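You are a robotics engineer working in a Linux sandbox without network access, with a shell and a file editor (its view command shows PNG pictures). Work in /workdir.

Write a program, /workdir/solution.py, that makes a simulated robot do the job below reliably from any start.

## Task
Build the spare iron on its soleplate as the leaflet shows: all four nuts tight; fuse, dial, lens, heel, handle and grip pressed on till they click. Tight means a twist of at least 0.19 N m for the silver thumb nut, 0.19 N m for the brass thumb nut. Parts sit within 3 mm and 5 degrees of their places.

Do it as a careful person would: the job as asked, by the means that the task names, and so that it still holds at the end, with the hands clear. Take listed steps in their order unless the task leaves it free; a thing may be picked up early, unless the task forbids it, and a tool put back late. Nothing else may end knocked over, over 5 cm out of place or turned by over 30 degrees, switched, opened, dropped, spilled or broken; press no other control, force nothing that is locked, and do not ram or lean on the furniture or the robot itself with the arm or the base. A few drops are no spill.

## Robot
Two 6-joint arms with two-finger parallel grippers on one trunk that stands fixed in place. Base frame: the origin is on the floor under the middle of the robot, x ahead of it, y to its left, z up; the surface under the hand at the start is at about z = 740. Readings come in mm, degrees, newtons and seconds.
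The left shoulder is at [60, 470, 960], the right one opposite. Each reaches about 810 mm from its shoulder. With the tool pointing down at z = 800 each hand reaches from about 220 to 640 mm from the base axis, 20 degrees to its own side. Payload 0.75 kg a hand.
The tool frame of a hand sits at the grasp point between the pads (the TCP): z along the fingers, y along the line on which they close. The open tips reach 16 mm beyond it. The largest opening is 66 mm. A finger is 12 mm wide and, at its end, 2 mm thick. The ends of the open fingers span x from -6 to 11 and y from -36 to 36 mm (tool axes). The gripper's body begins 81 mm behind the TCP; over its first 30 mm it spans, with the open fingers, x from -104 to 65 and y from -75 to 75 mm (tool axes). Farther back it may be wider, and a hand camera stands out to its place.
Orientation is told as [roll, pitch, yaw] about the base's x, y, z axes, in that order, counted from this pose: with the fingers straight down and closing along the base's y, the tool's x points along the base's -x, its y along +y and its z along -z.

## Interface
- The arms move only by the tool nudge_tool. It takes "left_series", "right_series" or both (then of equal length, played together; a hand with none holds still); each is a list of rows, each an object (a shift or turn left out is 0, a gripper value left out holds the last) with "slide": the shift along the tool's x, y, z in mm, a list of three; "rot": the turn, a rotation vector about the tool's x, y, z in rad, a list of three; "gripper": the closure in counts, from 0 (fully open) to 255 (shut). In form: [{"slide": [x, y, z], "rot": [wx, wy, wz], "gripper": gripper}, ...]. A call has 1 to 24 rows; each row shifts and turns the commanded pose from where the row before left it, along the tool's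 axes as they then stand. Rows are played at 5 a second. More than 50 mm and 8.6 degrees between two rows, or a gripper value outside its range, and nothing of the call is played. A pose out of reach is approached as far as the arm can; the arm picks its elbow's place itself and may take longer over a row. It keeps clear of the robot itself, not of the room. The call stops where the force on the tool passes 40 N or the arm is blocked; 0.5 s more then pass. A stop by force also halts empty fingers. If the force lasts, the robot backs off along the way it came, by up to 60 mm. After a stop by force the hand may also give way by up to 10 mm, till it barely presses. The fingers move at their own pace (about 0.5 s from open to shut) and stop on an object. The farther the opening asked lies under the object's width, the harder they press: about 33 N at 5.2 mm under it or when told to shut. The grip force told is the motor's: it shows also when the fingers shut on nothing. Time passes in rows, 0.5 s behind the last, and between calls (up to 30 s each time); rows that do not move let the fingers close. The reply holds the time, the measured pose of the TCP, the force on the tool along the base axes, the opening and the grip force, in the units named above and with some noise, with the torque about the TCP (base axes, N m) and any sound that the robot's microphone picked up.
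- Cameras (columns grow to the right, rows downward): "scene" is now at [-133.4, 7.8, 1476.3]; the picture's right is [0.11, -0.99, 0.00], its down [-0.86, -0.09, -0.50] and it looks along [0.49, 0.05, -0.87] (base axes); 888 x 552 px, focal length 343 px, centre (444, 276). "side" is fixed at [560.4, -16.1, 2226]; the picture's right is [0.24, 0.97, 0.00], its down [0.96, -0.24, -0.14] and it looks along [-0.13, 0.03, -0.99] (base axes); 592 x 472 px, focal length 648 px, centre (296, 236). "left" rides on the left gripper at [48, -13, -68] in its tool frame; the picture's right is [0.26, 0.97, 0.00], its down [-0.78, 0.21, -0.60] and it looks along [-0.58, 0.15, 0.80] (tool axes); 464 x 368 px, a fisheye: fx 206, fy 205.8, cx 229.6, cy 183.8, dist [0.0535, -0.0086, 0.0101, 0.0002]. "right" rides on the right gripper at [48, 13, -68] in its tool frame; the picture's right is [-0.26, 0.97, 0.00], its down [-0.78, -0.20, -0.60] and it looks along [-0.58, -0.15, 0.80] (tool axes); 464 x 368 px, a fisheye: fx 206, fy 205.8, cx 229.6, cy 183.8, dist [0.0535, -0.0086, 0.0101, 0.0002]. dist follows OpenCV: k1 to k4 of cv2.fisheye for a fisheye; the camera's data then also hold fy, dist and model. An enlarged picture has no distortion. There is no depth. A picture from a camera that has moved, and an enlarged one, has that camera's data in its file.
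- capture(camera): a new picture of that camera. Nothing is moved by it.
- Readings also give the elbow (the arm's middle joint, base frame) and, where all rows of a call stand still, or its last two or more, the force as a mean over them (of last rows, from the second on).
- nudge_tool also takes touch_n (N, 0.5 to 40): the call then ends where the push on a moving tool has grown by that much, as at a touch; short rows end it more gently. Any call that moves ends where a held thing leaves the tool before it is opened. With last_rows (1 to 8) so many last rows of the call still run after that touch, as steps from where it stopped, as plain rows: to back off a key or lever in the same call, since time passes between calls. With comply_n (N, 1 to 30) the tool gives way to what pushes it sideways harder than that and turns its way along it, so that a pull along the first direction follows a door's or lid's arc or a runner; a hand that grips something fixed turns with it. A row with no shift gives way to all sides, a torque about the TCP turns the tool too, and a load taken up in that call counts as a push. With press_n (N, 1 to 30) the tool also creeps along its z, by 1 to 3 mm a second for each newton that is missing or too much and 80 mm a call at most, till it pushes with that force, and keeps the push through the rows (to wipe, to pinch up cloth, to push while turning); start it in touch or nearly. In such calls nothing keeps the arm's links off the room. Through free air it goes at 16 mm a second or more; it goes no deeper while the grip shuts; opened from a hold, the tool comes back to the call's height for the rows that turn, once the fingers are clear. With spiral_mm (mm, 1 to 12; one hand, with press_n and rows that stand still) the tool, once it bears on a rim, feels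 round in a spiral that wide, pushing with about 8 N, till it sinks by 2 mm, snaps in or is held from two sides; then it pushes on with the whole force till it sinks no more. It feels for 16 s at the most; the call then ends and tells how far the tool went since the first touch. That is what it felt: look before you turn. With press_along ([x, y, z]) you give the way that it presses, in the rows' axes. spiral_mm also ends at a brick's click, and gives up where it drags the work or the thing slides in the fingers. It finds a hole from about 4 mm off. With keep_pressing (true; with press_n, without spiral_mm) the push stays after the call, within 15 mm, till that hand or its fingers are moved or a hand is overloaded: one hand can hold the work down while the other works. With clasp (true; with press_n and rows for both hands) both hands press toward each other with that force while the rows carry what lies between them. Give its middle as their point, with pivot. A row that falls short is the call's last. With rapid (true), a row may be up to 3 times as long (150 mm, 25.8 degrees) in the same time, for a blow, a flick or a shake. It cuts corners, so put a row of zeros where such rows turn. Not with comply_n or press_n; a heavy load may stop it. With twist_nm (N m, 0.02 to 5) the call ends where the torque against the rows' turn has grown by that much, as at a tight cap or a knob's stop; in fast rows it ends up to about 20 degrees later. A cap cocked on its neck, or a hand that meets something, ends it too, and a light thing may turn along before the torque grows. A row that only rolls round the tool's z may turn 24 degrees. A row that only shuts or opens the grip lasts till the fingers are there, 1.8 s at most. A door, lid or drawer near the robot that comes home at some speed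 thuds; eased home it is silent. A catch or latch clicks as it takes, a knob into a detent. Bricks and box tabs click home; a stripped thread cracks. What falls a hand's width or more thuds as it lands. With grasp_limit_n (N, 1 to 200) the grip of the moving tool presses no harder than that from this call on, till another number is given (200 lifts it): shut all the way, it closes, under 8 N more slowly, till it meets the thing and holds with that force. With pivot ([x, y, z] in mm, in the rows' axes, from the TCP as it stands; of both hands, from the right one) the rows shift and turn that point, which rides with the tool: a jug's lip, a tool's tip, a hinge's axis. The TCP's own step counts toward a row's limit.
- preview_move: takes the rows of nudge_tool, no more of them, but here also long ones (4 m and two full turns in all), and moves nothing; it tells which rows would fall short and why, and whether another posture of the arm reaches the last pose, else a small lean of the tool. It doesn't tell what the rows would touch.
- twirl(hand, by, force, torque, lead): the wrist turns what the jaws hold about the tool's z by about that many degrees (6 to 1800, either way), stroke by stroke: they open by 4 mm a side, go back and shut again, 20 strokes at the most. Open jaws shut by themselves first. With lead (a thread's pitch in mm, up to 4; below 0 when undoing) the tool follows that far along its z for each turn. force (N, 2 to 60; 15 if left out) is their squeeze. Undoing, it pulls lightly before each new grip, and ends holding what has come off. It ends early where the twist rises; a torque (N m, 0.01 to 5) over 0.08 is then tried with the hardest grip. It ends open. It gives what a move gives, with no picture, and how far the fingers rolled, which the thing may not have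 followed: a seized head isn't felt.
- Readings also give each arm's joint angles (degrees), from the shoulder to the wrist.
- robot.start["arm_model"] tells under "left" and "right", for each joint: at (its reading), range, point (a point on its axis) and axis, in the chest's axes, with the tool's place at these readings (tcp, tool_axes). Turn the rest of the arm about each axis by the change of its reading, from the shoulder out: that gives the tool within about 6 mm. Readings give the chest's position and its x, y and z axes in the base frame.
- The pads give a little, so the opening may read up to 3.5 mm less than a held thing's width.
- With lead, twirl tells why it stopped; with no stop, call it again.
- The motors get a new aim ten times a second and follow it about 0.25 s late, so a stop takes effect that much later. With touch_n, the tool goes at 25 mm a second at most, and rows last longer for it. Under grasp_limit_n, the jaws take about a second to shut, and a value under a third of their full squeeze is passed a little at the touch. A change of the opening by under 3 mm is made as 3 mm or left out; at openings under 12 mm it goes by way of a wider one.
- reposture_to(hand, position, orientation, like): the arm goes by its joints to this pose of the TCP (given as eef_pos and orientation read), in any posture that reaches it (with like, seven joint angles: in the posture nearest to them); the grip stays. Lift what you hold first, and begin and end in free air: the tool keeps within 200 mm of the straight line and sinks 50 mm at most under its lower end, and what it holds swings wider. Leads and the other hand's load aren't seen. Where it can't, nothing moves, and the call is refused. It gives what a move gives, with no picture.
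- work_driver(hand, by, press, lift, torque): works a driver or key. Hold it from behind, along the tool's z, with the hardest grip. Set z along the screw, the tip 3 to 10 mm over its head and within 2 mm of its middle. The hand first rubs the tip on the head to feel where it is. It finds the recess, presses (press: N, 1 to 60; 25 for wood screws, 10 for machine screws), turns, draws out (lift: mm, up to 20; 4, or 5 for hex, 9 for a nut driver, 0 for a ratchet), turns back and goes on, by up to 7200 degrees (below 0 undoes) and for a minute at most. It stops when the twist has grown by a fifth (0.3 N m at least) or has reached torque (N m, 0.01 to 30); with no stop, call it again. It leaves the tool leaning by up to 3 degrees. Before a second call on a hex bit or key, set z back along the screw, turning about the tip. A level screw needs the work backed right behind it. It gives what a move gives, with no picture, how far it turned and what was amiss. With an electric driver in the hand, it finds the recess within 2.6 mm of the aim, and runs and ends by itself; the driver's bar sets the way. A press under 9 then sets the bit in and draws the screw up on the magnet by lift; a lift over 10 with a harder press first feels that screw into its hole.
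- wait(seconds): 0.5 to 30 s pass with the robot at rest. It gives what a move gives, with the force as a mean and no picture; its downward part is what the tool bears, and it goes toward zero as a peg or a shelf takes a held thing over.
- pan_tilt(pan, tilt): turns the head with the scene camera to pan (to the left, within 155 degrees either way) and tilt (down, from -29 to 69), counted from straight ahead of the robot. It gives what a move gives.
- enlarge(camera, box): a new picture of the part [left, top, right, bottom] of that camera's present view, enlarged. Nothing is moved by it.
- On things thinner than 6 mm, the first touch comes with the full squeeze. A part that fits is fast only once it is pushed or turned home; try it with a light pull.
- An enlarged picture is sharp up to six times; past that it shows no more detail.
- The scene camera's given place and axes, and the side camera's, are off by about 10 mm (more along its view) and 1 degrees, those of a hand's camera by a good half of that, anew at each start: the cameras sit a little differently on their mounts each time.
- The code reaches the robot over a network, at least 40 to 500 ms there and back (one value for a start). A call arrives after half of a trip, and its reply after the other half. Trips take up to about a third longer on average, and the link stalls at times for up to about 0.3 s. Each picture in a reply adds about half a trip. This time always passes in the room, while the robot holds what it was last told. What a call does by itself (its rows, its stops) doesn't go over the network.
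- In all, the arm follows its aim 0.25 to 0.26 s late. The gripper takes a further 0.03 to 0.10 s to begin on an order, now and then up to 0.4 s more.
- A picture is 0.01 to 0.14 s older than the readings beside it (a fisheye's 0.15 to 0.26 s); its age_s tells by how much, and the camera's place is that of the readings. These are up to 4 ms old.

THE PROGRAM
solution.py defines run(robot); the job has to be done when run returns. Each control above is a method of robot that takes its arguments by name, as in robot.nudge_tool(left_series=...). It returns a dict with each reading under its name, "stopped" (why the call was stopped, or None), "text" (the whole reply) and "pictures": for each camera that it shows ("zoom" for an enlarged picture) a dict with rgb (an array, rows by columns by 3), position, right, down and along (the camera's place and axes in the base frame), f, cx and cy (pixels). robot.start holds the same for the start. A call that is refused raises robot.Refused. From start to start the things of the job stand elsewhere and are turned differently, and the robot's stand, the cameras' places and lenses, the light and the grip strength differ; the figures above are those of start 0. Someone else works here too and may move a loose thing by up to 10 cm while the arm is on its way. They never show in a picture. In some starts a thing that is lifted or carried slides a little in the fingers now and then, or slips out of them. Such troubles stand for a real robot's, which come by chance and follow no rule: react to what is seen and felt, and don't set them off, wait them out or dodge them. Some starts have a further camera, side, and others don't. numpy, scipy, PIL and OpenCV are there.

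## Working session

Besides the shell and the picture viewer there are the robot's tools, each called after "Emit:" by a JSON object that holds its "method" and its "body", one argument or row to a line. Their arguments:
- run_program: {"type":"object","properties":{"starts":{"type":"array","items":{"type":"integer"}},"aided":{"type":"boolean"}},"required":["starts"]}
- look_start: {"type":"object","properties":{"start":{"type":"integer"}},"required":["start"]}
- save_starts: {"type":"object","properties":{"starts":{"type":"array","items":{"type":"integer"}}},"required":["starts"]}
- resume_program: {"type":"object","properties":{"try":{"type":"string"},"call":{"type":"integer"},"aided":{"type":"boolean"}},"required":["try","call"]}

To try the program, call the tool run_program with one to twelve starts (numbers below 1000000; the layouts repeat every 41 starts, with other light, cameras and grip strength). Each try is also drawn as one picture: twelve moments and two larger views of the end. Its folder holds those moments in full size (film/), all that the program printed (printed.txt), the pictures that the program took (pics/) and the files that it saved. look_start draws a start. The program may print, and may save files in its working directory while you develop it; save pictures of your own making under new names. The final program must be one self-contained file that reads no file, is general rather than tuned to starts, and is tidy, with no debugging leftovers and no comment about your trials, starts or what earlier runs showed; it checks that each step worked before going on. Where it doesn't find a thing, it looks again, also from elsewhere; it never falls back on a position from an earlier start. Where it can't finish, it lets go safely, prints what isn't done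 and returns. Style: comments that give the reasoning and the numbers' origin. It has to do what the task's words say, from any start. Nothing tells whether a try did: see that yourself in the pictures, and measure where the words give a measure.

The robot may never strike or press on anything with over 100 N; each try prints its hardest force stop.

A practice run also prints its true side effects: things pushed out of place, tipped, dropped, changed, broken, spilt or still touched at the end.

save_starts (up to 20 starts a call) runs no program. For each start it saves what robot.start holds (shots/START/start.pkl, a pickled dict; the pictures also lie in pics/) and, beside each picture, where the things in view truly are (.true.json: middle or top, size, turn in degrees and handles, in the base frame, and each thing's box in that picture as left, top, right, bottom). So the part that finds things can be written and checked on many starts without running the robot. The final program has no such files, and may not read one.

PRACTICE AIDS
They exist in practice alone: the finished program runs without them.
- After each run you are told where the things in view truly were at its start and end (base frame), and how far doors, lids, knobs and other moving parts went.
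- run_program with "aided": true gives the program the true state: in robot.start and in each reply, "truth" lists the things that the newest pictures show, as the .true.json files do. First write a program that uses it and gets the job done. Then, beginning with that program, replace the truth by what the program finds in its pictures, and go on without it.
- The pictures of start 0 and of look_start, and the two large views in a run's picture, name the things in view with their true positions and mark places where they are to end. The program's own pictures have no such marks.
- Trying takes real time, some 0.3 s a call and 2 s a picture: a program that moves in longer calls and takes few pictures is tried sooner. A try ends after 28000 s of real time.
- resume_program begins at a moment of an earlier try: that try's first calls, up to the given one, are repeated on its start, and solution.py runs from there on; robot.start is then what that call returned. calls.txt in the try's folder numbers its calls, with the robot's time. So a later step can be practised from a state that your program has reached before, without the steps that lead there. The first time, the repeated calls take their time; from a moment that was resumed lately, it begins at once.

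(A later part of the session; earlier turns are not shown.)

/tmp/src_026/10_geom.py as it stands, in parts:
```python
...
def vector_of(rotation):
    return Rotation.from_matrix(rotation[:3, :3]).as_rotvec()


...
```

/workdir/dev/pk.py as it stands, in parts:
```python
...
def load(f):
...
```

```bash
cd /workdir; cat src/60_survey.py; cat build.py dev/note.py dev/e15.py dev/plans.py dev/common.py; cat dev/hl.py dev/clk.py
```

```text
# ---------------------------------------------------------------------------------------------------------------------
# Finding the parts
# ---------------------------------------------------------------------------------------------------------------------

def plan_view(views, low, high, scale=1.7):
    """Joins views taken from one place into a picture that looks straight down, at scale pixels to a mm of table."""
    eye = views[0].T[:3, 3]
    xs, ys = np.arange(low[0], high[0], 1 / scale), np.arange(high[1], low[1], -1 / scale)
    rgb, seen = np.zeros((len(ys), len(xs), 3), np.uint8), np.zeros((len(ys), len(xs)), bool)
    for top in range(0, len(ys), 100):
        X, Y = np.meshgrid(xs, ys[top:top + 100])
        # The views differ only in what they crop and enlarge. They fade out toward their borders, hiding the seams.
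        P = apply(inv(views[0].T), np.dstack([X, Y, 0 * X]))
        total, weights = 0, 1e-6
        for view in views:
            p = view.pixels(P).astype(np.float32)
            fade = np.clip(np.minimum(p, view.size - 1 - p).min(2, keepdims=True) / 40, 0, 1)
            total, weights = total + fade * cv2.remap(view.rgb, p, None, cv2.INTER_CUBIC), weights + fade
        rgb[top:top + 100], seen[top:top + 100] = np.rint(total / weights), weights[..., 0] > 0.1
    joined = View({"rgb": rgb, "position": eye, "right": (1, 0, 0), "down": (0, -1, 0), "along": (0, 0, -1), "f": scale * eye[2],
                   "cx": (eye[0] - xs[0]) * scale + 0.5, "cy": (ys[0] - eye[1]) * scale + 0.5}, views[0].gains)
    joined.seen = seen
    return joined


def spot_evidence(views, kind, T, screens):
    """Adds up how much darker than their surroundings a part's spots are. Each that is not counts against."""
    evidence = 0.0
    for view, (spot, radius) in itertools.product(views, kind.spots):
        S = T @ spot
        if S[:3, 2] @ unit(view.T[:3, 3] - S[:3, 3]) > 0.2 and not screened(view, apply(inv(view.T), [S[:3, 3]]), screens)[0]:
            inner, outer = (view.colours(view.project(apply(S, ring(circle(r, n=12), 0)))[None])[0]
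                            for r in (0.55 * radius, 1.3 * radius + 1))
            inner, outer = np.percentile(inner, 25, axis=0), np.median(outer, 0)  # light may fall into one side of a hole
            evidence += np.clip(((outer - inner) / (outer + 15)).max(), 0, 0.4) / 0.2 - 1
    return evidence


def tell_apart(views, kind, found, screens, loyalty=0.0):
    """Chooses by the part's spots between a fitted pose and its doubles. Where no spot shows, loyalty speaks for the
    pose as it was, and after that most parts stand upright."""
    fits = []
    for double in sorted(kind.doubles, key=lambda D: -spot_evidence(views, kind, found.T @ D, screens))[:4]:
        other = fit(views, kind.shape, found.T @ double, doubt(1.5, 3), screens, (4, 3))
        other.evidence = spot_evidence(views, kind, other.T, screens)
        liking = 0.5 * (other.T[2, 2] > 0.7) + loyalty * np.allclose(double, np.eye(4))
        fits.append((0.3 * other.merit + other.evidence + liking, other))
    return max(fits, key=lambda pair: pair[0])[1] if fits else found


def along_sight(point, eye, spread):
    """The covariance of a pose that is uncertain along the line of sight."""
    sight = np.append(spread * unit(eye - point), np.zeros(3))
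    return np.outer(sight, sight)


class Part:
    """A part at pose T, as seen from a place. Near an edge of the ground it may be tilted, and higher or lower along
    the line of sight."""

    def __init__(self, kind, T, ground, eye):
        self.kind, self.name, self.shape, self.T = kind, kind.name, kind.shape, T
        self.doubt = doubt((2.5, 2.5, 0.7), (2, 2, 6))
        if not ground.is_flat(self.points(), 8):
            self.doubt = doubt((2.5, 2.5, 1), 7) + along_sight(self.middle(), eye, 4)
        self.fitted = False  # whether it is on its guides
        self.glimpsed = False  # whether some view has shown it fairly well
        self.examined = False  # whether a hand's camera has made sure of it
        self.studied = False  # whether it is known on which side its holes are

    def points(self):
        return apply(self.T, self.shape.points)

    def middle(self):
        return apply(self.T, self.shape.middle)


class Trial:
    """Fits parts to a view without knowing how they lie."""
    SURE, LIKELY = 0.55, 0.36  # shares of a part's edges; chance fits reach about 0.3

    def __init__(self, view, scene, screens):
        self.view, self.scene, self.screens = view, scene, list(screens)

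    def seated(self, shape, T):
        """Slides a pose along the line of sight, from where that meets the ground, till the part no longer sinks into it."""
        points, ground, middle = apply(T, shape.cloud(shape.radius // 12 + 2)), self.scene.ground, apply(T, shape.middle)
        ray = (middle - self.view.T[:3, 3]) / (middle - self.view.T[:3, 3])[2]
        sight = middle + np.outer(np.arange(130, -1, -2) - middle[2], ray)
        rise = max(sight[np.argmax(sight[:, 2] <= ground.bottom(sight, 6)), 2] - middle[2], -points[:, 2].min())
        for _ in range(24):
            moved = points + ray * rise
            sunk = (ground.bottom(moved, 2) - moved[:, 2]).max()
            if sunk < 0.3:
                break
            rise += min(sunk, 4)
        return shift(ray * rise) @ T

    def tipped(self, shape, T):
        """Lets a part that is seated on uneven ground tip, till it is held up from under its middle."""
        cloud, ray = shape.cloud(shape.radius // 12 + 2), apply(T, shape.middle) - self.view.T[:3, 3]
        for stride in np.geomspace(rad(6), rad(1), 16):
            points = apply(T, cloud)
            sunk, middle = self.scene.ground.bottom(points, 2) - points[:, 2], points.mean(0)
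            held = np.average(points - middle, 0, np.exp((sunk - sunk.max()) / (0.3 * stride * shape.radius)))
            T = (shift(ray / ray[2] * np.clip(sunk.max(), -6, 6))
                 @ turn(np.cross(held, UP) * stride / max(np.hypot(*held[:2]), 0.2 * shape.radius), middle) @ T)
        return T

    def poses_at(self, kind, at, tilt):
        """Poses worth trying at a point: each way to lie at each heading, or upright and tilted to eight sides."""
        shape = kind.shape
        leans = [turn(rad(angle) * np.array([math.cos(a), math.sin(a), 0])) for a in np.arange(8) * math.pi / 4
                 for angle in ((14,) if shape.radius > 25 else (20, 38))] if tilt else [np.eye(4)]
        for rest in kind.rests[:1] if tilt else kind.rests:
            spun = (kind.round or len(kind.doubles) > 4) and abs(rest[2, 2]) > 0.99
            stride = (10 if shape.radius > 40 else 15) * (2 if tilt else 1)
            for heading, lean in itertools.product([0] if spun else range(0, 360, stride), leans):
                yield self.seated(shape, shift(at) @ lean @ rot_z(rad(heading)) @ pose(rest[:3, :3]) @ shift(-shape.middle))
        post = self.scene.boards[1] @ shift(HEEL_POST)
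        if kind.name == "heel" and angle_between(post[:3, 3] - self.view.T[:3, 3], at - self.view.T[:3, 3]) < 60 / self.distance(at):
            yield from (post @ rot_z(rad(heading)) for heading in range(0, 360, 10))

    def distance(self, at):
        return np.linalg.norm(at - self.view.T[:3, 3])

    def best_of(self, shape, poses):
        """Slides each pose's outline over the view, and fits the eight that lie best."""
        view, tried = self.view, []
        for T in poses:
            edges, middle = Edges(view, shape, T, self.screens[:1], 140), apply(T, shape.middle)
            per_mm = view.f[0] / (middle - view.T[:3, 3]).dot(view.T[:3, 2])
            large = shape.radius * per_mm > 60
            if len(edges) > 15:
                for score, slid in edges.best_shifts((0.6 * shape.radius + 6) * per_mm, *((3.0, 2) if large else (1.5, 1)), keep=2):
                    tried.append((score, large, shift(view.on_level(view.project(middle) + slid, middle[2]) - middle) @ T))
        fits = [fit([view], shape, self.seated(shape, T) if self.scene.buried(shape, T) else T, doubt((4, 4, 1), 8), self.screens,
                    (9, 5, 3) if large else (4, 3)) for _, large, T in sorted(tried, key=lambda entry: -entry[0])[:8]]
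        for found in fits:
            found.merit += 0.4 * (found.T[2, 2] > 0.7)  # most parts stand upright
        return max((found for found in fits if found.count > 15 and not self.scene.buried(shape, found.T)),
                   key=lambda candidate: candidate.merit, default=Fit(np.eye(4)))

    def try_at(self, kind, at, thorough=False):
        """The best fit of a kind of part near a point. A small part on uneven ground is also tried tilted."""
        view, shape = self.view, kind.shape
        best = self.best_of(shape, self.poses_at(kind, at, False))
        uneven = not self.scene.ground.is_flat(apply(best.T, shape.points), 3)
        if uneven and (thorough or best.support > self.LIKELY and shape.radius < 25):
            best = max(best, self.best_of(shape, self.poses_at(kind, at, True)), key=lambda candidate: candidate.merit)
        if uneven and thorough and best.support < self.SURE:
            poses = self.poses_at(kind, apply(best.T, shape.middle) if best.support > 0.25 else at, False)
            best = max(best, self.best_of(shape, (self.tipped(shape, T) for T in poses)), key=lambda candidate: candidate.merit)
        if best.support > self.LIKELY and shape.radius > 40:  # it may have locked onto the wrong edge of a thin wall
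            found = locate([view], shape, self.seated(shape, best.T), doubt((2, 2, 1), 2), self.screens, 3, 0.8)
            best = max(best, found, key=lambda candidate: candidate.support)
        return tell_apart([view], kind, best, self.screens) if best.support > self.LIKELY else best


class Search(Trial):
    """Looks for parts in a plan view: their outlines are tried where their paint stands out from the ground."""
    SHRINK = 2

    def __init__(self, view, scene, blinds=()):
        super().__init__(view, scene, [*blinds, *scene.screens()])
        self.per_mm = view.f[0] / view.T[2, 3] / self.SHRINK
        self.colours = np.ascontiguousarray(view.smooth[::self.SHRINK, ::self.SHRINK])
        top, jig, wood, self.taken = np.zeros((4, *self.colours.shape[:2]), np.float32)
        self.cover(top, box(*TABLE, -1, 0), np.eye(4), 1, 0)
        top = cv2.erode(top * view.seen[::self.SHRINK, ::self.SHRINK], np.ones((7, 7)))
        self.cover(jig, STAND, np.eye(4), 1)
        for shape, T in zip(BOARDS + RACKS, scene.boards * 2):
            self.cover(wood, shape, T, 1, 0)
        for shape, T in [(LEAFLET, scene.leaflet), *((part.shape, part.T) for part in scene.loose()), *blinds]:
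            self.cover(self.taken, shape, T, 1, 8 if shape is LEAFLET else 2)
        # The edges of the furniture and of known parts must not speak for another part.
        view.novel = cv2.erode(view.seen.astype(np.float32), np.ones((9, 9)))
        view.novel *= cv2.resize(1 - 0.8 * cv2.erode(self.taken, np.ones((5, 5))), view.size.tolist())
        built = [(part.shape, part.T) for part in scene.parts if part.fitted]
        for shape, T in (*zip(BOARDS + RACKS + PEGS, scene.boards * 3), (STAND, np.eye(4)), (box(*TABLE, -25, 0), np.eye(4)), *built):
            for p in Edges(view, shape, T, built, 3000).p:
                cv2.circle(view.novel, np.rint(p).astype(int), 3, 0.3, -1)
        # On a board, whatever is not wood stands out. On the bare table it takes a tint, a lighter grey, or sharp
        # edges that run in several directions, unlike those of a shadow.
        grey, tint = self.colours.mean(2), np.linalg.norm(chroma(self.colours), axis=2)
        bare = top * (1 - jig) * (1 - wood) * (1 - self.taken) * (tint < 0.06) + 1e-4
        size = (int(45 * self.per_mm),) * 2
        lighter = grey * cv2.blur(bare, size) / cv2.blur((grey + 1) * bare, size) - 1
        self.odd = np.maximum.reduce([tint / 0.05 - 1, lighter / 0.08 - 1, self.corners(grey)]).clip(0, 1)
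        self.odd = np.where(wood > 0, 1 - self.like(WOOD, 0.5), self.odd) * (1 - 0.6 * jig)
        # A part that was dropped may lie on the iron, even on something of its own colour.
        for shape, T in built:
            covered = np.zeros_like(top)
            self.cover(covered, shape, T, 1, 0)
            self.odd = np.where(covered > 0, 1 - 0.65 * self.like(shape.paints[0], 0.7), self.odd)
        self.odd *= top * (1 - self.taken)

    def corners(self, grey):
        """From 0 to 0.7, how strongly edges that stand out from the picture's grain run in several directions."""
        detail = np.log(grey + 20) - np.log(cv2.GaussianBlur(grey, (0, 0), 1.5) + 20)
        gx, gy = (cv2.Sobel(detail, cv2.CV_32F, dx, 1 - dx, scale=0.125) for dx in (1, 0))
        power = gx * gx + gy * gy + 1e-12
        grain = cv2.medianBlur((np.sqrt(power) * 5000).clip(0, 255).astype(np.uint8), 51) / np.float32(5000)
        strength = (np.sqrt(power) / (0.003 + 2.5 * grain) - 1).clip(0, 1)
        strength *= (self.view.novel[::self.SHRINK, ::self.SHRINK] == 1) * (1 - self.taken)
        whole, c, s = (cv2.GaussianBlur(strength * a, (0, 0), 5 * self.per_mm)
                       for a in (1, (gx * gx - gy * gy) / power, 2 * gx * gy / power))
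        return np.minimum(4 * (whole - np.hypot(c, s)), 0.7)

    def like(self, paint, strict):
        return likeness(self.colours, (np.array(paint) * (1, 1, strict, 1, 1)).astype(np.float32))

    def cover(self, image, shape, T, value, grow=2):
        """Fills a shape's silhouette, and so many pixels round it, in one of the shrunk images."""
        corners = np.rint(self.view.project(apply(T, shape.triangles)) / self.SHRINK).clip(-3e4, 3e4).astype(np.int32)
        for triangle in corners:
            cv2.fillConvexPoly(image, triangle, value)
        cv2.polylines(image, list(corners), True, value, 2 * grow + 1)

    def leads(self, kind, count):
        """Points at which a part of this kind may lie, the likeliest first."""
        paint = kind.shape.paints[0]
        like = self.like(paint, 0.4 if paint[2] < 0.2 else 0.7) * self.odd
        radius = kind.shape.radius * self.per_mm
        score = cv2.GaussianBlur(like, (0, 0), 0.4 * radius) - 0.5 * cv2.blur(like, (int(4 * radius),) * 2)
        for _ in range(count):
            y, x = np.unravel_index(score.argmax(), score.shape)
            if score[y, x] < 0.03:
                return
            yield self.view.on_level(np.array([x, y], float) * self.SHRINK, 15)
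            cv2.circle(score, (int(x), int(y)), int(min(radius + 9 * self.per_mm, 40 * self.per_mm)), -1, -1)

    def filling(self, kind, T):
        """How much of a part's silhouette stands out from the ground, and is not taken by another part."""
        x, y = np.rint(self.view.project(apply(T, kind.shape.cloud(4.0))) / self.SHRINK).astype(int).T
        return self.odd[y.clip(0, len(self.odd) - 1), x.clip(0, self.odd.shape[1] - 1)].mean()

    def accept(self, kind, found):
        part = Part(kind, self.seated(kind.shape, found.T), self.scene.ground, self.view.T[:3, 3])
< truncated lines 242-251 >
... large and colourful parts, for bits of which the others could be
        taken. That leaves fewer leads for the rest, which are then tried tilted too, and of those the best fits win.
        """
        left, fits = sorted(kinds, key=lambda kind: (kind.shape.paints[0, 2] < 0.2, -kind.shape.radius)), []
        for thorough in (False, True):
            for kind in dict.fromkeys(left):
                for at in self.leads(kind, left.count(kind) + (4 if len(kinds) > 3 else 7)):
                    found = self.try_at(kind, at, thorough)
                    if found.support > self.SURE and self.filling(kind, found.T) > 0.3:
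                        self.accept(kind, found)
                        left.remove(kind)
                        if kind not in left:
                            break
                    elif found.support > self.LIKELY and not self.scene.refuted(kind, found.T):
                        fits.append((kind, found))
        for kind, found in sorted(fits, key=lambda pair: -pair[1].support * min(self.filling(pair[0], pair[1].T), 0.5)):
            if kind in left and self.filling(kind, found.T) > 0.15:
                self.accept(kind, found)
                left.remove(kind)
        return left


class Scene:
    """What stands where on the table."""
    WHOLE = np.array([-610, -240]), np.array([610, 390])

    def __init__(self, head):
        self.head, self.parts, self.forgotten = head, [], []
        self.boards = [np.eye(4), np.eye(4)]
        self.bench = self.leaflet = self.ground = self.fixed = None
        self.stand = STAND  # the jig with the soleplate, and the large parts that hide them once they are on

    def survey(self, kinds):
        """Brings the map up to date, and looks for one more part of each of the kinds. Returns those not found."""
        view, boards, eye = self.overview(*self.WHOLE), self.boards, self.head.wide.T
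        self.place_furniture(view)
        unsure = []
        for part in self.loose():
            side = int(part.middle()[0] > 0)
            moves = self.boards[side] @ inv(boards[side]), self.head.wide.T @ inv(eye)  # with its board, or with the table
            supports = [fit([view], part.shape, move @ part.T, doubt(1, 2), self.screens(part), (4, 3)).support for move in moves]
            part.T = moves[np.argmax(supports)] @ part.T
            unsure += [part] * (max(supports) < 0.45)
        self.parts = [part for part in self.parts if part not in unsure]
        left = Search(view, self).find([*kinds, *(part.kind for part in unsure)])
        note("survey", "", [part.name for part in unsure], [kind.name for kind in left], *(six(T)[:2] for T in self.boards))
        for part in unsure:  # a part that can't be made out is taken to be where it was, till a hand has a look
            if part.kind in left:
                left.remove(part.kind)
                self.parts.append(part)
        return left

    def place_furniture(self, view):
        """The jig and the boards are loose. Each is fitted to the picture, and then the camera to all of them."""
        for _ in range(3):
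            jig, *boards = (locate([view], shape, T, doubt((8, 8, 0.01), (0.001, 0.001, 2)), self.screens(), 6, 0.6).T
                            for shape, T in zip((STAND, *BOARDS), (np.eye(4), *self.boards)))
            self.boards = [inv(jig) @ T for T in boards]
            self.bench = sum((shape.moved(T) for shape, T in zip(BOARDS, self.boards)), STAND)
            found = fit([view], self.bench, jig, doubt(4, 0.4), self.screens(), count=1500)
            view.T, self.head.wide.T = inv(found.T) @ view.T, inv(found.T) @ self.head.wide.T
        leaflets = [shift(0, 182, 0) @ rot_z(rad(heading)) for heading in range(-9, 10, 3)]
        for stray in ((30, 12, 0.1), (2, 2, 0.1)):  # its printed frame, 8 mm inside its edge, can be taken for that edge
            self.leaflet = max((locate([self.head.wide, view], LEAFLET, T, doubt(stray, (0.1, 0.1, 2)), tries=1, enough=0.6)
                                for T in leaflets), key=lambda candidate: candidate.support).T
            leaflets = [self.leaflet @ shift(x, y, 0) for x in (-8, 0, 8) for y in (-5, 0, 5)]
        self.map_heights()

    def map_heights(self):
        """ground is what parts can lie on, and fixed is all that stays where it is."""
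        self.ground = Room([(STAND, np.eye(4)), *zip(BOARDS + RACKS, self.boards * 2),
                            *((part.shape, part.T) for part in self.parts if part.fitted)])
        self.fixed = Room([(TRAYS, np.eye(4)), (LEAFLET, self.leaflet), *zip(PEGS, self.boards)], self.ground)

    def overview(self, low, high):
        """A plan view of a part of the table, from enlarged tiles of the head camera's picture."""
        wide, width = self.head.wide, 160  # 5.5 times enlarged
        grid = np.dstack(np.meshgrid(*np.linspace(low, high, 40).T, [0])).reshape(-1, 3)
        p = np.clip(wide.project(grid), 0, wide.size)
        tile = wide.size * width / wide.size[0]
        tiles = []
        for y in spread_over(p[:, 1], tile[1]):
            row = p[abs(p[:, 1] - y) < tile[1] / 2 + 3]
            tiles += [self.head.enlarge(np.array([x, y]), width) for x in spread_over(row[:, 0], tile[0])]
        return plan_view(tiles, low, high)

    def loose(self):
        return [part for part in self.parts if not part.fitted]

    def forget(self, part):
        self.parts.remove(part)
        self.forgotten.append(part)

    def refuted(self, kind, T):
        """Whether such a part has already been sought there in vain."""
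        return any(part.kind is kind and np.linalg.norm(part.middle() - apply(T, kind.shape.middle)) < 6 for part in self.forgotten)

    def buried(self, shape, T):
        """Whether so much of a part would be inside the ground that it can't be there."""
        points = apply(T, shape.cloud(shape.radius // 12 + 2))
        return (self.ground.bottom(points, 2) - points[:, 2] > 4).mean() > 0.3

    def room(self, *without):
        return Room([(part.shape, part.T) for part in self.parts if part not in without], self.fixed)

    def screens(self, without=None):
        return [(part.shape, part.T) for part in self.parts if part is not without] + list(zip(RACKS, self.boards))


def spread_over(values, width, overlap=6):
    """The middles of as few overlapping stretches of that width as cover the values."""
    low, high = values.min(), values.max()
    count = math.ceil((high - low - overlap) / (width - overlap))
    return np.linspace(low + width / 2, high - width / 2, count) if count > 1 else [(low + high) / 2]
import sys,glob,os
# build.py [upto] [tail files]: concatenates src/* (+ dev tails) into solution.py
upto=sys.argv[1] if len(sys.argv)>1 else '99'
s=''.join(open(f).read() for f in sorted(glob.glob('/workdir/src/*.py')) if os.path.basename(f)[:2]<=upto)
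for f in sys.argv[2:]: s+='\n\n'+open(f).read()
compile(s,'solution.py','exec'); open('/workdir/solution.py','w').write(s); print(len(s.splitlines()),'lines')
NOTE={'n':0,'job':None,'f':open('notes.txt','w') if 'start' in os.getcwd() else None}
def overlay(view,items,screens):
    k=200/np.percentile(view.rgb.max(2),97); img=np.clip(view.rgb*max(k,1),0,255).astype(np.uint8)
    for sh,T in items:
        E=Edges(view,sh,T,screens,500)
        for q in np.round(E.p).astype(int): img[q[1],q[0]]=(255,0,255)
    return img
def note(tag,who,*a):
    job=NOTE['job']; arm=job.active
    head='#%d t%.0f %s %s %s'%(job.robot.n,arm.reply['clock'] if arm else 0,arm.side[0] if arm else '-',tag,getattr(who,'name',who))
    if a and isinstance(a[0],Fit):
        f,views=a[0],a[1]; shape=a[2] if len(a)>2 else who.shape; NOTE['n']+=1
        txt='[%d] sup %.2f n%d step %s %s'%(NOTE['n'],f.support,f.count,f.step[:3].round(1),np.degrees(f.step[3:]).round(1))
        img=overlay(views[0],[(shape,f.T)],[arm.blinds()] if arm else [])
        cv2.putText(img,'%d %s'%(NOTE['n'],tag),(4,14),0,.5,(255,0,0),1)
        os.makedirs('fits',exist_ok=True); cv2.imwrite('fits/%03d.jpg'%NOTE['n'],img[...,::-1],[1,92])
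    else: txt=' '.join(('%.1f'%x if isinstance(x,(float,np.floating)) else str(np.round(x,1)) if isinstance(x,np.ndarray) else str(x)) for x in a)
    NOTE['f'].write(head+' '+txt+'\n'); NOTE['f'].flush()
def pack(v):
    d={k:x for k,x in v.__dict__.items() if k in('T','f','centre','dist','gains','q','size','seen')}; d['png']=cv2.imencode('.png',v.rgb)[1]; return d
def dump(name,views,**k):
    job=NOTE['job']; sc=job.scene; arm=job.active; os.makedirs('pk',exist_ok=True)
    k.update(views=[pack(v) for v in views],parts=[(p.name,p.T,p.fitted) for p in sc.parts],boards=sc.boards,leaflet=sc.leaflet,base=sc.head.base,
             tool=arm and arm.tool(),width=arm and arm.width,in_hand=job.in_hand,as_taken=job.as_taken,truth=job.robot.last)
    pickle.dump(k,open('pk/%s.pkl'%name,'wb'))
_note0=note
def note(tag,who,*a):
    _note0(tag,who,*a)
    if tag in('hold','examine') and isinstance(a[0],Fit): dump('%03d'%NOTE['n'],a[1],tag=tag,name_=who.name,prior=who.T,doubt=who.doubt,found=a[0].T,fitted=who.fitted)
import fcntl,traceback,resource,contextlib
@contextlib.contextmanager
def slot(n=3):
    f=open('/tmp/slot%d.lock'%(os.getpid()%n),'w'); fcntl.flock(f,fcntl.LOCK_EX)
    try: yield
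    finally: f.close()
_find=Search.find
def find_locked(s,kinds):
    NOTE['s']=NOTE.get('s',0)+1
    if kinds and (NOTE['s']>1): dump('s%03d'%NOTE['s'],[s.view],kinds=[k.name for k in kinds])
    n=len(s.scene.parts)
    with slot(): left=_find(s,kinds)
    if kinds and NOTE['s']>1: note('search','s%03d'%NOTE['s'],*['%s %.2f/%.2f at %s up %s'%(p.name,p.found.support,p.fill,p.middle().round(),p.T[2,:3].round(1)) for p in s.scene.parts[n:]])
    return left
Search.find=find_locked
class Late(Exception): pass
_play=Arm.play; PLAY_LOG=open('play.txt','w') if START>=0 else None
def play_logged(s,aims,opening=None,**k):
    try: return _play(s,aims,opening,**k)
    finally:
        PLAY_LOG.write(' '.join(['%d %d %d'%(s.robot.n,s.way,len(aims))]+['%.5f'%x for x in (*aims[-1],*s.q,*s.moving,s.load,*s.reply[s.side+'_force'],*s.reply[s.side+'_torque'],s.width)])+'\n'); PLAY_LOG.flush()
Arm.play=play_logged
def run(robot):
    robot=Spy(robot); job=Job(robot); NOTE['job']=job
    plan_=PLANS.get(START,PLANS.get(None)); t0=time.process_time(); res=[]
    _do=job.do; count={}
    def do(step):
        if not count:
            for f in plan_ or ():
                if callable(f): f(job)
        count[step.name]=count.get(step.name,0)+1
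        if plan_ is not None and count[step.name]>plan_.count(step.name): return
        c0=job.arms[0].reply['clock']; c0=max(a.reply['clock'] for a in job.arms); note('STEP',step)
        try: _do(step); ok='ok'
        except Trouble as e:
            ok='FAIL'; note('FAILED',step,e)
            if plan_ is None: raise
            job.recover(step,e)
        finally: res.append('%s:%s%.0f'%(step.name[:5],'' if step.done else 'FAIL',max(a.reply['clock'] for a in job.arms)-c0))
    job.do=do
    _note=Spy.note
    def tick(r):
        _note(robot,r)
        if r.get('clock',0)>LIMIT and not NOTE.get('late'): NOTE['late']=1; raise Late()
    robot.note=tick
    for stage in (job.build,job.finish):
        try: stage()
        except (Trouble,robot.Refused,Late) as e: print('Stopped',repr(e)[:150]); note('STOP','',repr(e))
        except Exception as e: print('CRASH',repr(e)[:150]); note('CRASH','',traceback.format_exc())
    print(' '.join(res),'cpu %.0f mem %d'%(time.process_time()-t0,resource.getrusage(0).ru_maxrss/1024))
LIMIT=4200
PLANS={}
import os,pickle,time
np.set_printoptions(suppress=True,precision=2,linewidth=200)
START=int(os.getcwd().split('start')[-1]) if 'start' in os.getcwd() else -1
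LOG=[]
def keep(tag,v,**k):
    ok,buf=cv2.imencode('.png',v.rgb)
    LOG.append(dict(tag=tag,png=buf,T=v.T.copy(),f=v.f,centre=v.centre,dist=v.dist,gains=v.gains,q=getattr(v,'q',None),**k))
def save():
    pickle.dump(LOG,open('log.pkl','wb'))
class Spy:
    def __init__(s,robot):
        s.r=robot; s.start=robot.start; s.Refused=robot.Refused; s.f=open('spy.txt','w'); s.n=0; s.truth={}; s.last=[]; s.note(robot.start)
    def note(s,r):
        t=r.get('truth')
        if t:
            s.last=t if isinstance(t,list) else t.get('things',[])
            for x in (t if isinstance(t,list) else t.get('things',[])): s.truth[(x['name'],tuple(x['centre']))]=x
    def __getattr__(s,name):
        def call(**k):
            r=getattr(s.r,name)(**k); s.n+=1; s.note(r)
            s.f.write('#%d %s %s\n'%(s.n,name,{a:(len(b) if a.endswith('series') else b) for a,b in k.items()}))
            if name not in('capture','enlarge'): s.f.write('   '+' | '.join(l for l in r['text'].splitlines() if not l.startswith(('chest','head pan')) and not any(w in l for w in('_elbow','_orientation','_eef_pos')))[:900]+'\n')
            s.f.flush(); return r
        return call
from pk import *
import re
for nf in sorted(glob.glob('/workdir/runs/028_start*/notes.txt')):
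    run=nf.split('/')[-2]; out=[]; cur=None; last=None
    for l in open(nf):
        w=l.split()
        if len(w)<5: continue
        if w[3]=='STEP': cur=w[4]
        if cur!=sys.argv[1]: continue
        if w[3] in('examine','hold'): last=int(l.split('[')[1].split(']')[0])
        if w[3]=='seat':
            k=pickle.load(open('/workdir/runs/%s/pk/%03d.pkl'%(run,last),'rb')); out.append('| held %s z%s'%(np.degrees(vector_of(k['found'])).round(1),k['tool'][:3,2].round(1)))
        if w[3]=='check':
            k=pickle.load(open('/workdir/runs/%s/pk/%03d.pkl'%(run,last),'rb')); t=[x for x in k['truth'] if 'heel' in x['name']]
            out.append('%s%s%s'%(np.degrees(vector_of(k['found'])).round(1),'!'*(w[-1]=='True'),(t[0]['yaw'],t[0]['tilt']) if t else ''))
    print(run[4:],*out)
import glob,re,collections,sys
R=collections.defaultdict(list)
for nf in sorted(sum((glob.glob('/workdir/runs/%s_start*/notes.txt'%r) for r in sys.argv[1:]),[])):
    cur=None; seq=None
    for l in open(nf):
        w=l.split()
        if len(w)<4: continue
        if w[3]=='STEP': cur=' '.join(w[4:])
        if cur not in('fuse','lens','dial','heel','handle','grip'): continue
        if w[3]=='entry': seq=[nf.split('/')[-2].replace('_start','/'),'e'+w[5]]; R[cur].append(seq)
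        elif seq is not None and w[3] in('stirred','snag'): seq.append(w[3][:2]+(w[6] if w[3]=='stirred' else w[5]))
        elif seq is not None and w[3]=='seat': seq.append('s%s(r%s)'%(w[5],w[6]))
        elif seq is not None and w[3]=='push':
            v=re.findall(r'\[([^\]]*)\]',l); f=int(w[4]); z=float(v[0].split()[2]); F=float(v[1].split()[2]); c=l.strip().endswith('True')
            if f==12 and seq[-1][0] in 'p': seq.append('|')
            elif seq[-1][0]=='p': seq.pop()
            seq.append('p%d:z%.1f,F%.0f%s'%(f,z,F,'!' if c else ''))
for k,v in R.items():
    print('==',k)
    print('; '.join(' '.join(s) for s in v))
```

```bash
cd /workdir; sed -n 236,360p src/55_grasps.py; sed -n 238,254p src/60_survey.py
```

```text
    return [T] + [T @ leeway for leeway in kind.leeway if lowest(T @ leeway) > lowest(T) - 0.5]


class Route:
    """The first leg of a part's way: the arm, its grasp, the turn that the shutting fingers give the part, the tool's
    pose in the part's axes after that, and the resting place that the part is taken to, unless that is its home."""

    def __init__(self, cost, arm, grasp, part, starts, target):
        start = min(starts, key=lambda station: station.costs[arm, grasp].min())
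        self.cost, self.arm, self.grasp, self.target = cost, arm, part.kind.grasps[grasp], target
        self.skew, self.width = inv(part.T) @ start.T, berth(self.grasp, start.skew)
        self.hold = part.kind.twins[start.costs[arm, grasp].argmin()] @ self.grasp.T


def plan(part, arms, room, tried, goal=None):
    """The cheapest way for a part to a goal (a station), over up to three stops, or just up. None if there is none.
    It keeps away from tool poses that were tried before."""
    kind, stop_cost = part.kind, 3.0  # every regrasp takes time and can fail
    holding = np.array([grasp.cost for grasp in kind.grasps])
    last = np.zeros((len(arms), len(holding))) if goal is None else goal.costs.min(2)
    starts, stops, checked = [], None, set()

    def least(stations):
        return np.min([station.costs.min(2) for station in stations], 0)

    def best(onward):
        return np.unravel_index((first + onward).argmin(), first.shape)

    for skews in ((0,), (15, -15, 30, -30)) if np.isfinite(last).any() else ():
        starts += [Station(kind, turn(rad(skew) * UP, part.middle()) @ part.T, arms, HOVER, part.T).check(room, lying=part.T)
                   .avoid(tried) for skew in skews]
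        first = least(starts) + holding
        if (first + last).min() < first.min() + last.min() + stop_cost:
            return Route((first + last).min(), *best(last), part, starts, None)
        if stops is None:
            stops = [[Station(kind, T, arms, HOVER, rest) for T in releases(kind, rest)] for rest in resting_places(kind, room)]
            takes, leaves = (np.reshape([least(stop[:count]) for stop in stops], (-1, *last.shape)) for count in (1, None))
        while True:
            # onward[arm, grasp] is the cost of the rest of the way while holding the part so; via is the next stop.
            onward, via, holds = last, np.full(last.shape, -1), None
            for _ in range(3 if stops else 0):
                taking = (takes + holding + onward).reshape(len(stops), -1)
                holds, through = taking.argmin(1), leaves + taking.min(1)[:, None, None] + stop_cost
                via, onward = np.where(through.min(0) < onward, through.argmin(0), via), np.minimum(onward, through.min(0))
            if not np.isfinite((first + onward).min()):
                break
            hold, way = best(onward), []
            while via[hold] >= 0 and len(way) < 4:
                way.append(via[hold])
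                hold = np.unravel_index(holds[way[-1]], last.shape)
            if checked.issuperset(way):
                return Route((first + onward).min(), *best(onward), part, starts, stops[way[0]][0].T if way else None)
            # Collisions take long to check, so only stops that would be used are checked.
            for k in set(way) - checked:
                leaves[k], takes[k] = least([station.check(room) for station in stops[k]]), least(stops[k][:1])
                checked.add(k)
    return None


SHOVE = 40.0  # how far the fingertips push a part when they shove it


def shoves(cloud):
    """Spots on a part (given as points), level directions in which to push there, and how that moves the part.
    A finger slips on a side that it meets at over 28 degrees, and a push off the middle mostly turns the part."""
    middle, inertia = cloud.mean(0), cloud[:, :2].var(0).sum()
    for angle in np.radians(range(0, 360, 10)):
        way = rot_z(angle)[:3, 0]
        along, lanes = (cloud - middle) @ way, np.rint((cloud - middle) @ np.cross(UP, way) / 5)
        firsts = [np.where(lanes == lane, along, np.inf).argmin() for lane in np.unique(lanes)]
        for before, k, after in zip(firsts, firsts[1:], firsts[2:]):
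            if max(abs(along[[before, after]] - along[k])) < 5 * math.tan(rad(28)) + 0.5:
                move = np.eye(4)
                for _ in range(3):
                    across = np.cross(UP, move[:3, :3] @ (cloud[k] - middle))
                    drift = np.linalg.solve(np.eye(3) + np.outer(across, across) / inertia, way * SHOVE / 3)
                    move = shift(drift) @ turn(UP * (across @ drift) / inertia, apply(move, middle)) @ move
                yield cloud[k], way, move


def shoving(arm, spot, way, room, others):
    """The hand's poses at the start and the end of a shove, or None. room holds the part, and others does not."""
    tip, backs = np.append(spot[:2], max(spot[2] - 5, others.top(spot, 6) + 6)), np.array([9, 14, 19])
    heading = math.atan2(*(spot - apply(arm.base, arm.shoulder[:3, 3]))[1::-1])
    starts = shift(tip) @ np.array([[pointing(-back * way, heading + rad(swing), rad(lean), roll) for swing in (0, -12, 12)
                                     for lean in (0, 20, 32, 40, 46, 52, 56) for roll in (0, math.pi)] for back in backs])
    ends = (np.array([shift((back + SHOVE) * way) for back in backs])[:, None] @ starts).reshape(-1, 4, 4)
    starts = starts.reshape(-1, 4, 4)
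    costs = strain(arm, starts, HOVER) + strain(arm, ends, HOVER) + 0.003 * np.arange(len(starts))
    for k in np.argsort(costs)[:np.isfinite(costs).sum()] if tip[2] < spot[2] + 4 else ():
        if min(room.hand_gap(starts[k], 0), others.hand_gap(ends[k], 0)) > 0:
            return starts[k], ends[k]
    return None


def plan_shove(part, arm, others):
    """The first of up to four shoves that best bring a part within reach: the hand's poses at its start and end, and
    the part's move. One series is tried that turns the part to the left, and one that turns it to the right."""
    shoulder, cloud = apply(arm.base, arm.shoulder[:3, 3]), apply(part.T, part.shape.cloud(2.0))
    options, itself = list(shoves(cloud)), Room([(part.shape, part.T)])
    holds = [(part.T @ twin @ grasp.T, grasp) for grasp in part.kind.grasps for twin in part.kind.twins]
    wrists = np.array([[*apply(T, (0, 0, -HAND)), math.exp(-grasp.cost)] for T, grasp in holds if -T[2, 2] > 0.45
                       and itself.hand_gap(T @ shift(0, 0, -grasp.slide), min(grasp.width + PLAY, OPEN), 0) > -3]
                      + [[*part.middle(), 1e-6]])

    def stretch(move):
        """How far the shoulder is from the wrist, on average over the better grasps, and from the part itself."""
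        return (np.average(np.linalg.norm(apply(move, wrists[:, :3]) - shoulder, axis=1), weights=wrists[:, 3])
                + np.linalg.norm(apply(move, part.middle()) - shoulder))

    def series(sense, done=np.eye(4), left=4):
        room = Room([(part.shape, done @ part.T)], others)
        for spot, way, move in sorted(options, key=lambda option: stretch(done @ option[2])) if left else ():
            moved = apply(done @ move, cloud[::5])
            ground = others.bottom(moved, 15)  # it may brush against things, but must stay away from the table's edge
            if (stretch(done @ move) < stretch(done) and sense * vector_of(move)[2] > -0.15
                    and ground.min() >= 0 and (moved[:, 2] - ground).min() > -2):
                poses = shoving(arm, apply(done, spot), done[:3, :3] @ way, room, others)
                if poses:
                    return series(sense, done @ move, left - 1)[0], (*poses, move)
        return stretch(done), None

    return min(series(1), series(-1), key=lambda outcome: outcome[0])[1]
        return self.odd[y.clip(0, len(self.odd) - 1), x.clip(0, self.odd.shape[1] - 1)].mean()

    def accept(self, kind, found):
        part = Part(kind, self.seated(kind.shape, found.T), self.scene.ground, self.view.T[:3, 3])
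        part.glimpsed = found.support > self.SURE
        part.found = found; part.fill = self.filling(kind, found.T)  # DEV
        self.scene.parts.append(part)
        self.screens.append((part.shape, part.T))
        self.cover(self.odd, part.shape, part.T, 0)

    def find(self, kinds):
        """Looks for a part of each of the kinds, and returns the kinds of those that it did not find.

        Plain cases are settled first, beginning with large and colourful parts, for bits of which the others could be
        taken. That leaves fewer leads for the rest, which are then tried tilted too, and of those the best fits win.
        """
        left, fits = sorted(kinds, key=lambda kind: (kind.shape.paints[0, 2] < 0.2, -kind.shape.radius)), []
```

```bash
cd /workdir; export OMP_NUM_THREADS=1 OPENBLAS_NUM_THREADS=1; for s in 55 59 42; do echo == $s; awk '/STEP heel/{f=1} /STEP lens/{f=0} f' runs/028_start$s/notes.txt | grep -E 'seat|push|check|route|TROUBLE' | cut -c1-130 | awk '{ if ($4=="push") {last=$0} else { if (last!="") print last; last=""; print } }' | head -50; done
```

```text
== 55
#1050 t1969 r route heel 7.7 1 46 [  58.3 -167.9    9.2]
#1081 t2027 r route heel 2.5 0 47 False
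#1121 t2092 l seat heel -0.1 0.0 [-0.2  0.1 -0.1]
#1128 t2099 l check heel 0.6 0.7 3.7 False
#1147 t2126 l push  60 [ 0.5 -0.5  0.9] [12.7 14.  34.6] None False
#1152 t2131 l check heel 0.7 -1.0 5.0 False
#1170 t2153 l push  68 [ 0.1 -0.6  0.7] [10.5 11.9 34. ] None False
#1175 t2158 l check heel 0.5 0.5 4.6 False
#1192 t2178 l push  60 [ 0.2 -0.1  0.6] [11.9 14.7 34.5] None False
#1197 t2182 l check heel 0.5 0.5 4.4 False
#1201 t2187 l check heel 0.7 0.7 4.1 False
#1205 t2194 l check heel 2.0 2.1 5.2 False
#1205 t2194 l route heel 1.3 0 48 False
#1238 t2242 l seat heel -0.1 0.0 [ 0.5  0.9 -0.1]
#1245 t2248 l check heel 0.5 -0.4 4.0 False
#1266 t2274 l push  60 [ 2.2 -1.5  1.6] [2.6 2.8 0.1] stopped in row 1 (left hand): the force on the tool passed its limit at 40 N
#1271 t2279 l check heel 0.4 0.7 4.8 False
#1290 t2302 l push  68 [ 2.8 -0.7  1.9] [2.2 3.6 0.2] stopped in row 1 (left hand): the force on the tool passed its limit at 40 N
#1295 t2306 l check heel 0.5 0.7 4.8 False
#1315 t2331 l push  68 [ 2.6 -1.   1.6] [ 3.7  3.7 -0.5] stopped in row 1 (left hand): the force on the tool passed its limit at 4
#1320 t2335 l check heel 0.4 0.9 4.7 False
#1324 t2340 l check heel 0.8 0.6 4.8 False
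#1328 t2346 l check heel 2.5 2.3 5.8 False
#1328 t2346 l route heel 2.2 0 52 False
#1364 t2401 l seat heel 1.0 0.0 [0.5 0.8 1. ]
#1371 t2408 l check heel 0.2 1.3 4.0 False
#1389 t2430 l push  68 [ 0.1 -1.2  0.8] [ 4.8  3.8 32. ] None False
#1394 t2434 l check heel 0.4 1.2 4.6 False
#1410 t2454 l push  60 [ 0.3 -0.7  1.3] [14.2 16.3 33.8] None False
#1421 t2467 l check heel 0.7 1.0 4.8 False
#1440 t2491 l push  68 [ 2.7 -0.3  2.1] [6.4 7.2 1.1] stopped in row 1 (left hand): the force on the tool passed its limit at 40 N
#1445 t2496 l check heel 0.2 1.0 4.8 False
#1449 t2501 l check heel 0.6 0.9 4.9 False
#1453 t2507 l check heel 2.0 2.3 5.9 False
#1453 t2507 l route heel 3.3 0 48 False
#1489 t2563 l seat heel -0.0 0.0 [ 0.2  0.6 -0. ]
#1496 t2570 l check heel 0.6 -0.1 4.2 False
#1515 t2593 l push  68 [ 4.  -3.5  1.4] [-1.6 -3.3 -2. ] stopped in row 1 (left hand): the force on the tool passed its limit at 4
#1520 t2598 l check heel 1.1 -0.3 2.2 True
== 59
#1058 t1994 l route heel 7.1 1 46 [ -57.4 -167.2    9.2]
#1097 t2066 r route heel 2.1 0 46 False
#1131 t2121 l seat heel 0.8 0.0 [0.6 0.7 0.8]
#1138 t2128 l check heel 1.2 0.4 2.8 False
#1155 t2152 l push  68 [ 0.7  1.2 -0.4] [-10.  -12.6  33.3] None False
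#1160 t2157 l check heel 0.9 1.4 3.1 False
#1181 t2181 l push  68 [ 0.7  0.9 -0.6] [ -8.2 -12.5  31.7] None False
#1186 t2186 l check heel 0.7 1.4 3.2 False
#1204 t2207 l push  60 [ 1.1  1.6 -0.6] [-0.3 -1.  29.8] None True
#1209 t2211 l check heel 0.5 0.2 0.5 True
== 42
#911 t1549 l route heel 7.0 1 44 [227.4 -62.2  16.9]
#946 t1605 r route heel 2.0 0 42 False
#980 t1656 l seat heel 0.2 0.0 [-0.2  0.4  0.2]
#987 t1662 l check heel 0.7 0.2 2.9 False
#1000 t1680 l push  20 [ 0.5  0.3 -0.1] [ 1.3  2.2 14.1] None True
#1005 t1684 l check heel 0.5 -0.1 1.3 True
```

```bash
cd /workdir/dev; export OMP_NUM_THREADS=1 OPENBLAS_NUM_THREADS=1; cat pk.py | head -30; cat > hp.py <<'E'
from pk import *
import re
for nf in sorted(glob.glob('/workdir/runs/02[2-8]_start*/notes.txt')):
    run=nf.split('/')[-2]; cur=None; last=None; push=None
    for l in open(nf):
        w=l.split()
        if len(w)<5: continue
        if w[3]=='STEP': cur=w[4]
        if cur!='heel': continue
        if w[3]=='push': push=l
        if w[3]=='seat': push=None
        if w[3]=='examine' and push:
            n=int(l.split('[')[1].split(']')[0])
            try: k=pickle.load(open('/workdir/runs/%s/pk/%03d.pkl'%(run,n),'rb'))
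            except Exception: push=None; continue
            R=k['tool'][:3,:3]; v=re.findall(r'\[([^\]]*)\]',push); off=np.array(v[0].split(),float); F=np.array(v[1].split(),float)
            lean=np.degrees(np.arccos(-R[2,2])); x=R[:,0]; c=-5*x*np.sign(x[2])
            print(run[:3],run[9:],push.split()[2],'lean %2.0f hd %4.0f'%(lean,np.degrees(np.arctan2(R[1,2],R[0,2]))),'x',x.round(2),'corner',(c+off+(6,0,0))[:2].round(1) if abs(x[2])>.15 else 'flat','f',push.split()[4],F,'CLICK' if push.strip().endswith('True') else '-',np.degrees(vector_of(k['found'])).round(1))
            push=None
E
python3 hp.py
```

```text
import sys; sys.path.insert(0,'/workdir/dev')
from dv import *
import dv
dv.note=lambda *a: None
TRUE={'element':'brown heating element','insulator':'white insulating plate','pressure plate':'black pressure plate','spacer':'white spacer','thermostat':'blue thermostat','terminal block':'white terminal block','skirt':'teal skirt','hood':'cream hood','silver nut':'silver thumb nut','fuse':'red fuse','brass nut':'brass thumb nut','dial':'heat dial','lens':'orange lamp lens'}
def unpack(e):
    T=e['T']; pic=dict(rgb=cv2.imdecode(e['png'],cv2.IMREAD_UNCHANGED),right=T[:3,0],down=T[:3,1],along=T[:3,2],position=T[:3,3],f=e['f'][0],fy=e['f'][1],cx=e['centre'][0]+.5,cy=e['centre'][1]+.5)
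    if e['dist'] is not None: pic.update(dist=e['dist'],model='fisheye')
    v=View(pic,e['gains']); v.q=e.get('q')
    if 'seen' in e: v.seen=e['seen']
    return v
class D: pass
def load(f):
    if not f.endswith('.pkl'): r,n=f.split(':'); f='/workdir/runs/%s/pk/%s.pkl'%(r,n.zfill(3))
    k=pickle.load(open(f,'rb')); d=D(); d.__dict__.update(k); d.f=f
    d.views=[unpack(e) for e in k['views']]
    sc=d.scene=Scene(None); sc.boards=k['boards']; sc.leaflet=k['leaflet']; sc.map_heights()
    d.part=None
    for name,T,fitted in k['parts']:
        p=Part(KINDS[name],T,sc.ground,np.array([0,-500,800.])); p.fitted=fitted; sc.parts.append(p)
        if name==k.get('name_') and np.allclose(T,k['prior']): d.part=p; p.doubt=k['doubt']
    sc.map_heights()
    d.blinds=None if k['tool'] is None else (fingers(k['width']),k['tool'])
    d.true=None
    if d.part is not None:
        d.screens=[d.blinds,*sc.screens(d.part),(SOLE,np.eye(4))]
        c=[t for t in k['truth'] if t['name']==TRUE.get(d.name_)]
        if c:
            t=min(c,key=lambda t:np.linalg.norm(apply(d.base,t['centre'])-d.part.middle())); d.true=apply(d.base,t['centre']); d.tilt=t['tilt']; d.yaw=t['yaw']+math.degrees(math.atan2(d.base[1,0],d.base[0,0]))
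    return d
027 3 l lean  0 hd -173 x [-1.  0.  0.] corner flat f 20 [ 8.2 10.2 16.9] CLICK [ 0.7  0.1 -0.1]
027 30 l lean  0 hd  134 x [-1. -0.  0.] corner flat f 20 [ 8.8 11.1 12.4] CLICK [ 0.2 -0.2 -3.7]
027 7 l lean  0 hd  -69 x [-1.    0.01 -0.  ] corner flat f 36 [ 6.6 12.6 20. ] CLICK [-0.7 -0.1  1.3]
028 42 l lean  0 hd   63 x [-1. -0. -0.] corner flat f 20 [ 1.3  2.2 14.1] CLICK [ 0.1  0.  -1.3]
028 45 l lean  1 hd   51 x [-1.   -0.   -0.01] corner flat f 28 [-3.3 -3.9 15.5] CLICK [-0.4  1.2  2.2]
028 47 l lean  0 hd   87 x [-1.  0. -0.] corner flat f 28 [-1.1 -2.5 14.1] CLICK [-0.3 -0.2  2.7]
028 49 r lean 37 hd  179 x [-0.8 -0.   0.6] corner [10.8  0.1] f 68 [-4.8  4.   0.4] - [-0.3 -1.4  0.3]
028 49 r lean 20 hd  136 x [ 0.7   0.71 -0.  ] corner flat f 28 [-13.1  10.7  16.9] CLICK [-0.3  0.7  1.5]
028 51 l lean 10 hd   45 x [-0.71  0.71 -0.  ] corner flat f 68 [ 3.5  4.5 33.3] - [-0.4 -0.1 -0.4]
028 53 l lean  1 hd   47 x [-1.    0.   -0.01] corner flat f 36 [ 0.2 -1.2 20.4] CLICK [-0.7 -0.   0.9]
028 55 l lean 34 hd   56 x [-0.41 -0.71 -0.56] corner [ 4.4 -4.1] f 60 [12.7 14.  34.6] - [ 1.7 -4.4 -1.6]
028 55 l lean 20 hd   61 x [-0.48 -0.81 -0.34] corner [ 3.7 -4.6] f 68 [10.5 11.9 34. ] - [ 1.6 -4.1 -1.3]
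028 55 l lean 20 hd   59 x [-0.48 -0.81 -0.34] corner [ 3.8 -4.1] f 60 [11.9 14.7 34.5] - [ 0.5 -4.2 -1.2]
028 55 l lean 20 hd   60 x [-0.48 -0.81 -0.35] corner [ 5.8 -5.5] f 60 [2.6 2.8 0.1] - [ 1.9 -4.2 -1.3]
028 55 l lean 21 hd   59 x [-0.48 -0.8  -0.35] corner [ 6.4 -4.7] f 68 [2.2 3.6 0.2] - [ 2.  -4.1 -1.4]
028 55 l lean 20 hd   59 x [-0.48 -0.81 -0.35] corner [ 6.2 -5. ] f 68 [ 3.7  3.7 -0.5] - [ 2.  -4.  -1.4]
028 55 l lean 20 hd   60 x [-0.48 -0.81 -0.34] corner [ 3.7 -5.3] f 68 [ 4.8  3.8 32. ] - [ 1.8 -4.1 -1.2]
028 55 l lean 40 hd   55 x [-0.38 -0.66 -0.65] corner [ 4.4 -4. ] f 60 [14.2 16.3 33.8] - [ 1.8 -4.1 -1.2]
028 55 l lean 21 hd   59 x [-0.48 -0.8  -0.36] corner [ 6.3 -4.3] f 68 [6.4 7.2 1.1] - [ 2.2 -4.  -1.3]
028 55 l lean 20 hd   59 x [-0.48 -0.81 -0.34] corner [ 7.6 -7.5] f 68 [-1.6 -3.3 -2. ] CLICK [-0.6  0.1 -2.1]
028 56 l lean  0 hd   78 x [-1. -0. -0.] corner flat f 36 [ 3.2  2.5 23.2] CLICK [ 0.  -0.2  1. ]
028 57 l lean  0 hd   34 x [-1.    0.   -0.01] corner flat f 36 [-1.1 -1.3 21.2] CLICK [-0.1 -0.1  2.9]
028 58 l lean  0 hd   34 x [-1.   -0.   -0.01] corner flat f 28 [ 4.4  5.  18.9] CLICK [-0.2  0.   1.4]
028 59 l lean 10 hd    3 x [-0.98 -0.   -0.18] corner [1.8 1.2] f 68 [-10.  -12.6  33.3] - [-0.8 -3.   0.1]
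028 59 l lean 10 hd    2 x [-0.98  0.   -0.18] corner [1.8 0.9] f 68 [ -8.2 -12.5  31.7] - [-1.  -3.   0.1]
028 59 l lean 10 hd    2 x [-0.99  0.   -0.17] corner [2.2 1.6] f 60 [-0.3 -1.  29.8] CLICK [-0.4 -0.2  0.2]
028 61 l lean  1 hd   31 x [-0.    1.    0.01] corner flat f 36 [ 6.5  9.4 21.7] CLICK [-0.1  0.   2.7]
```

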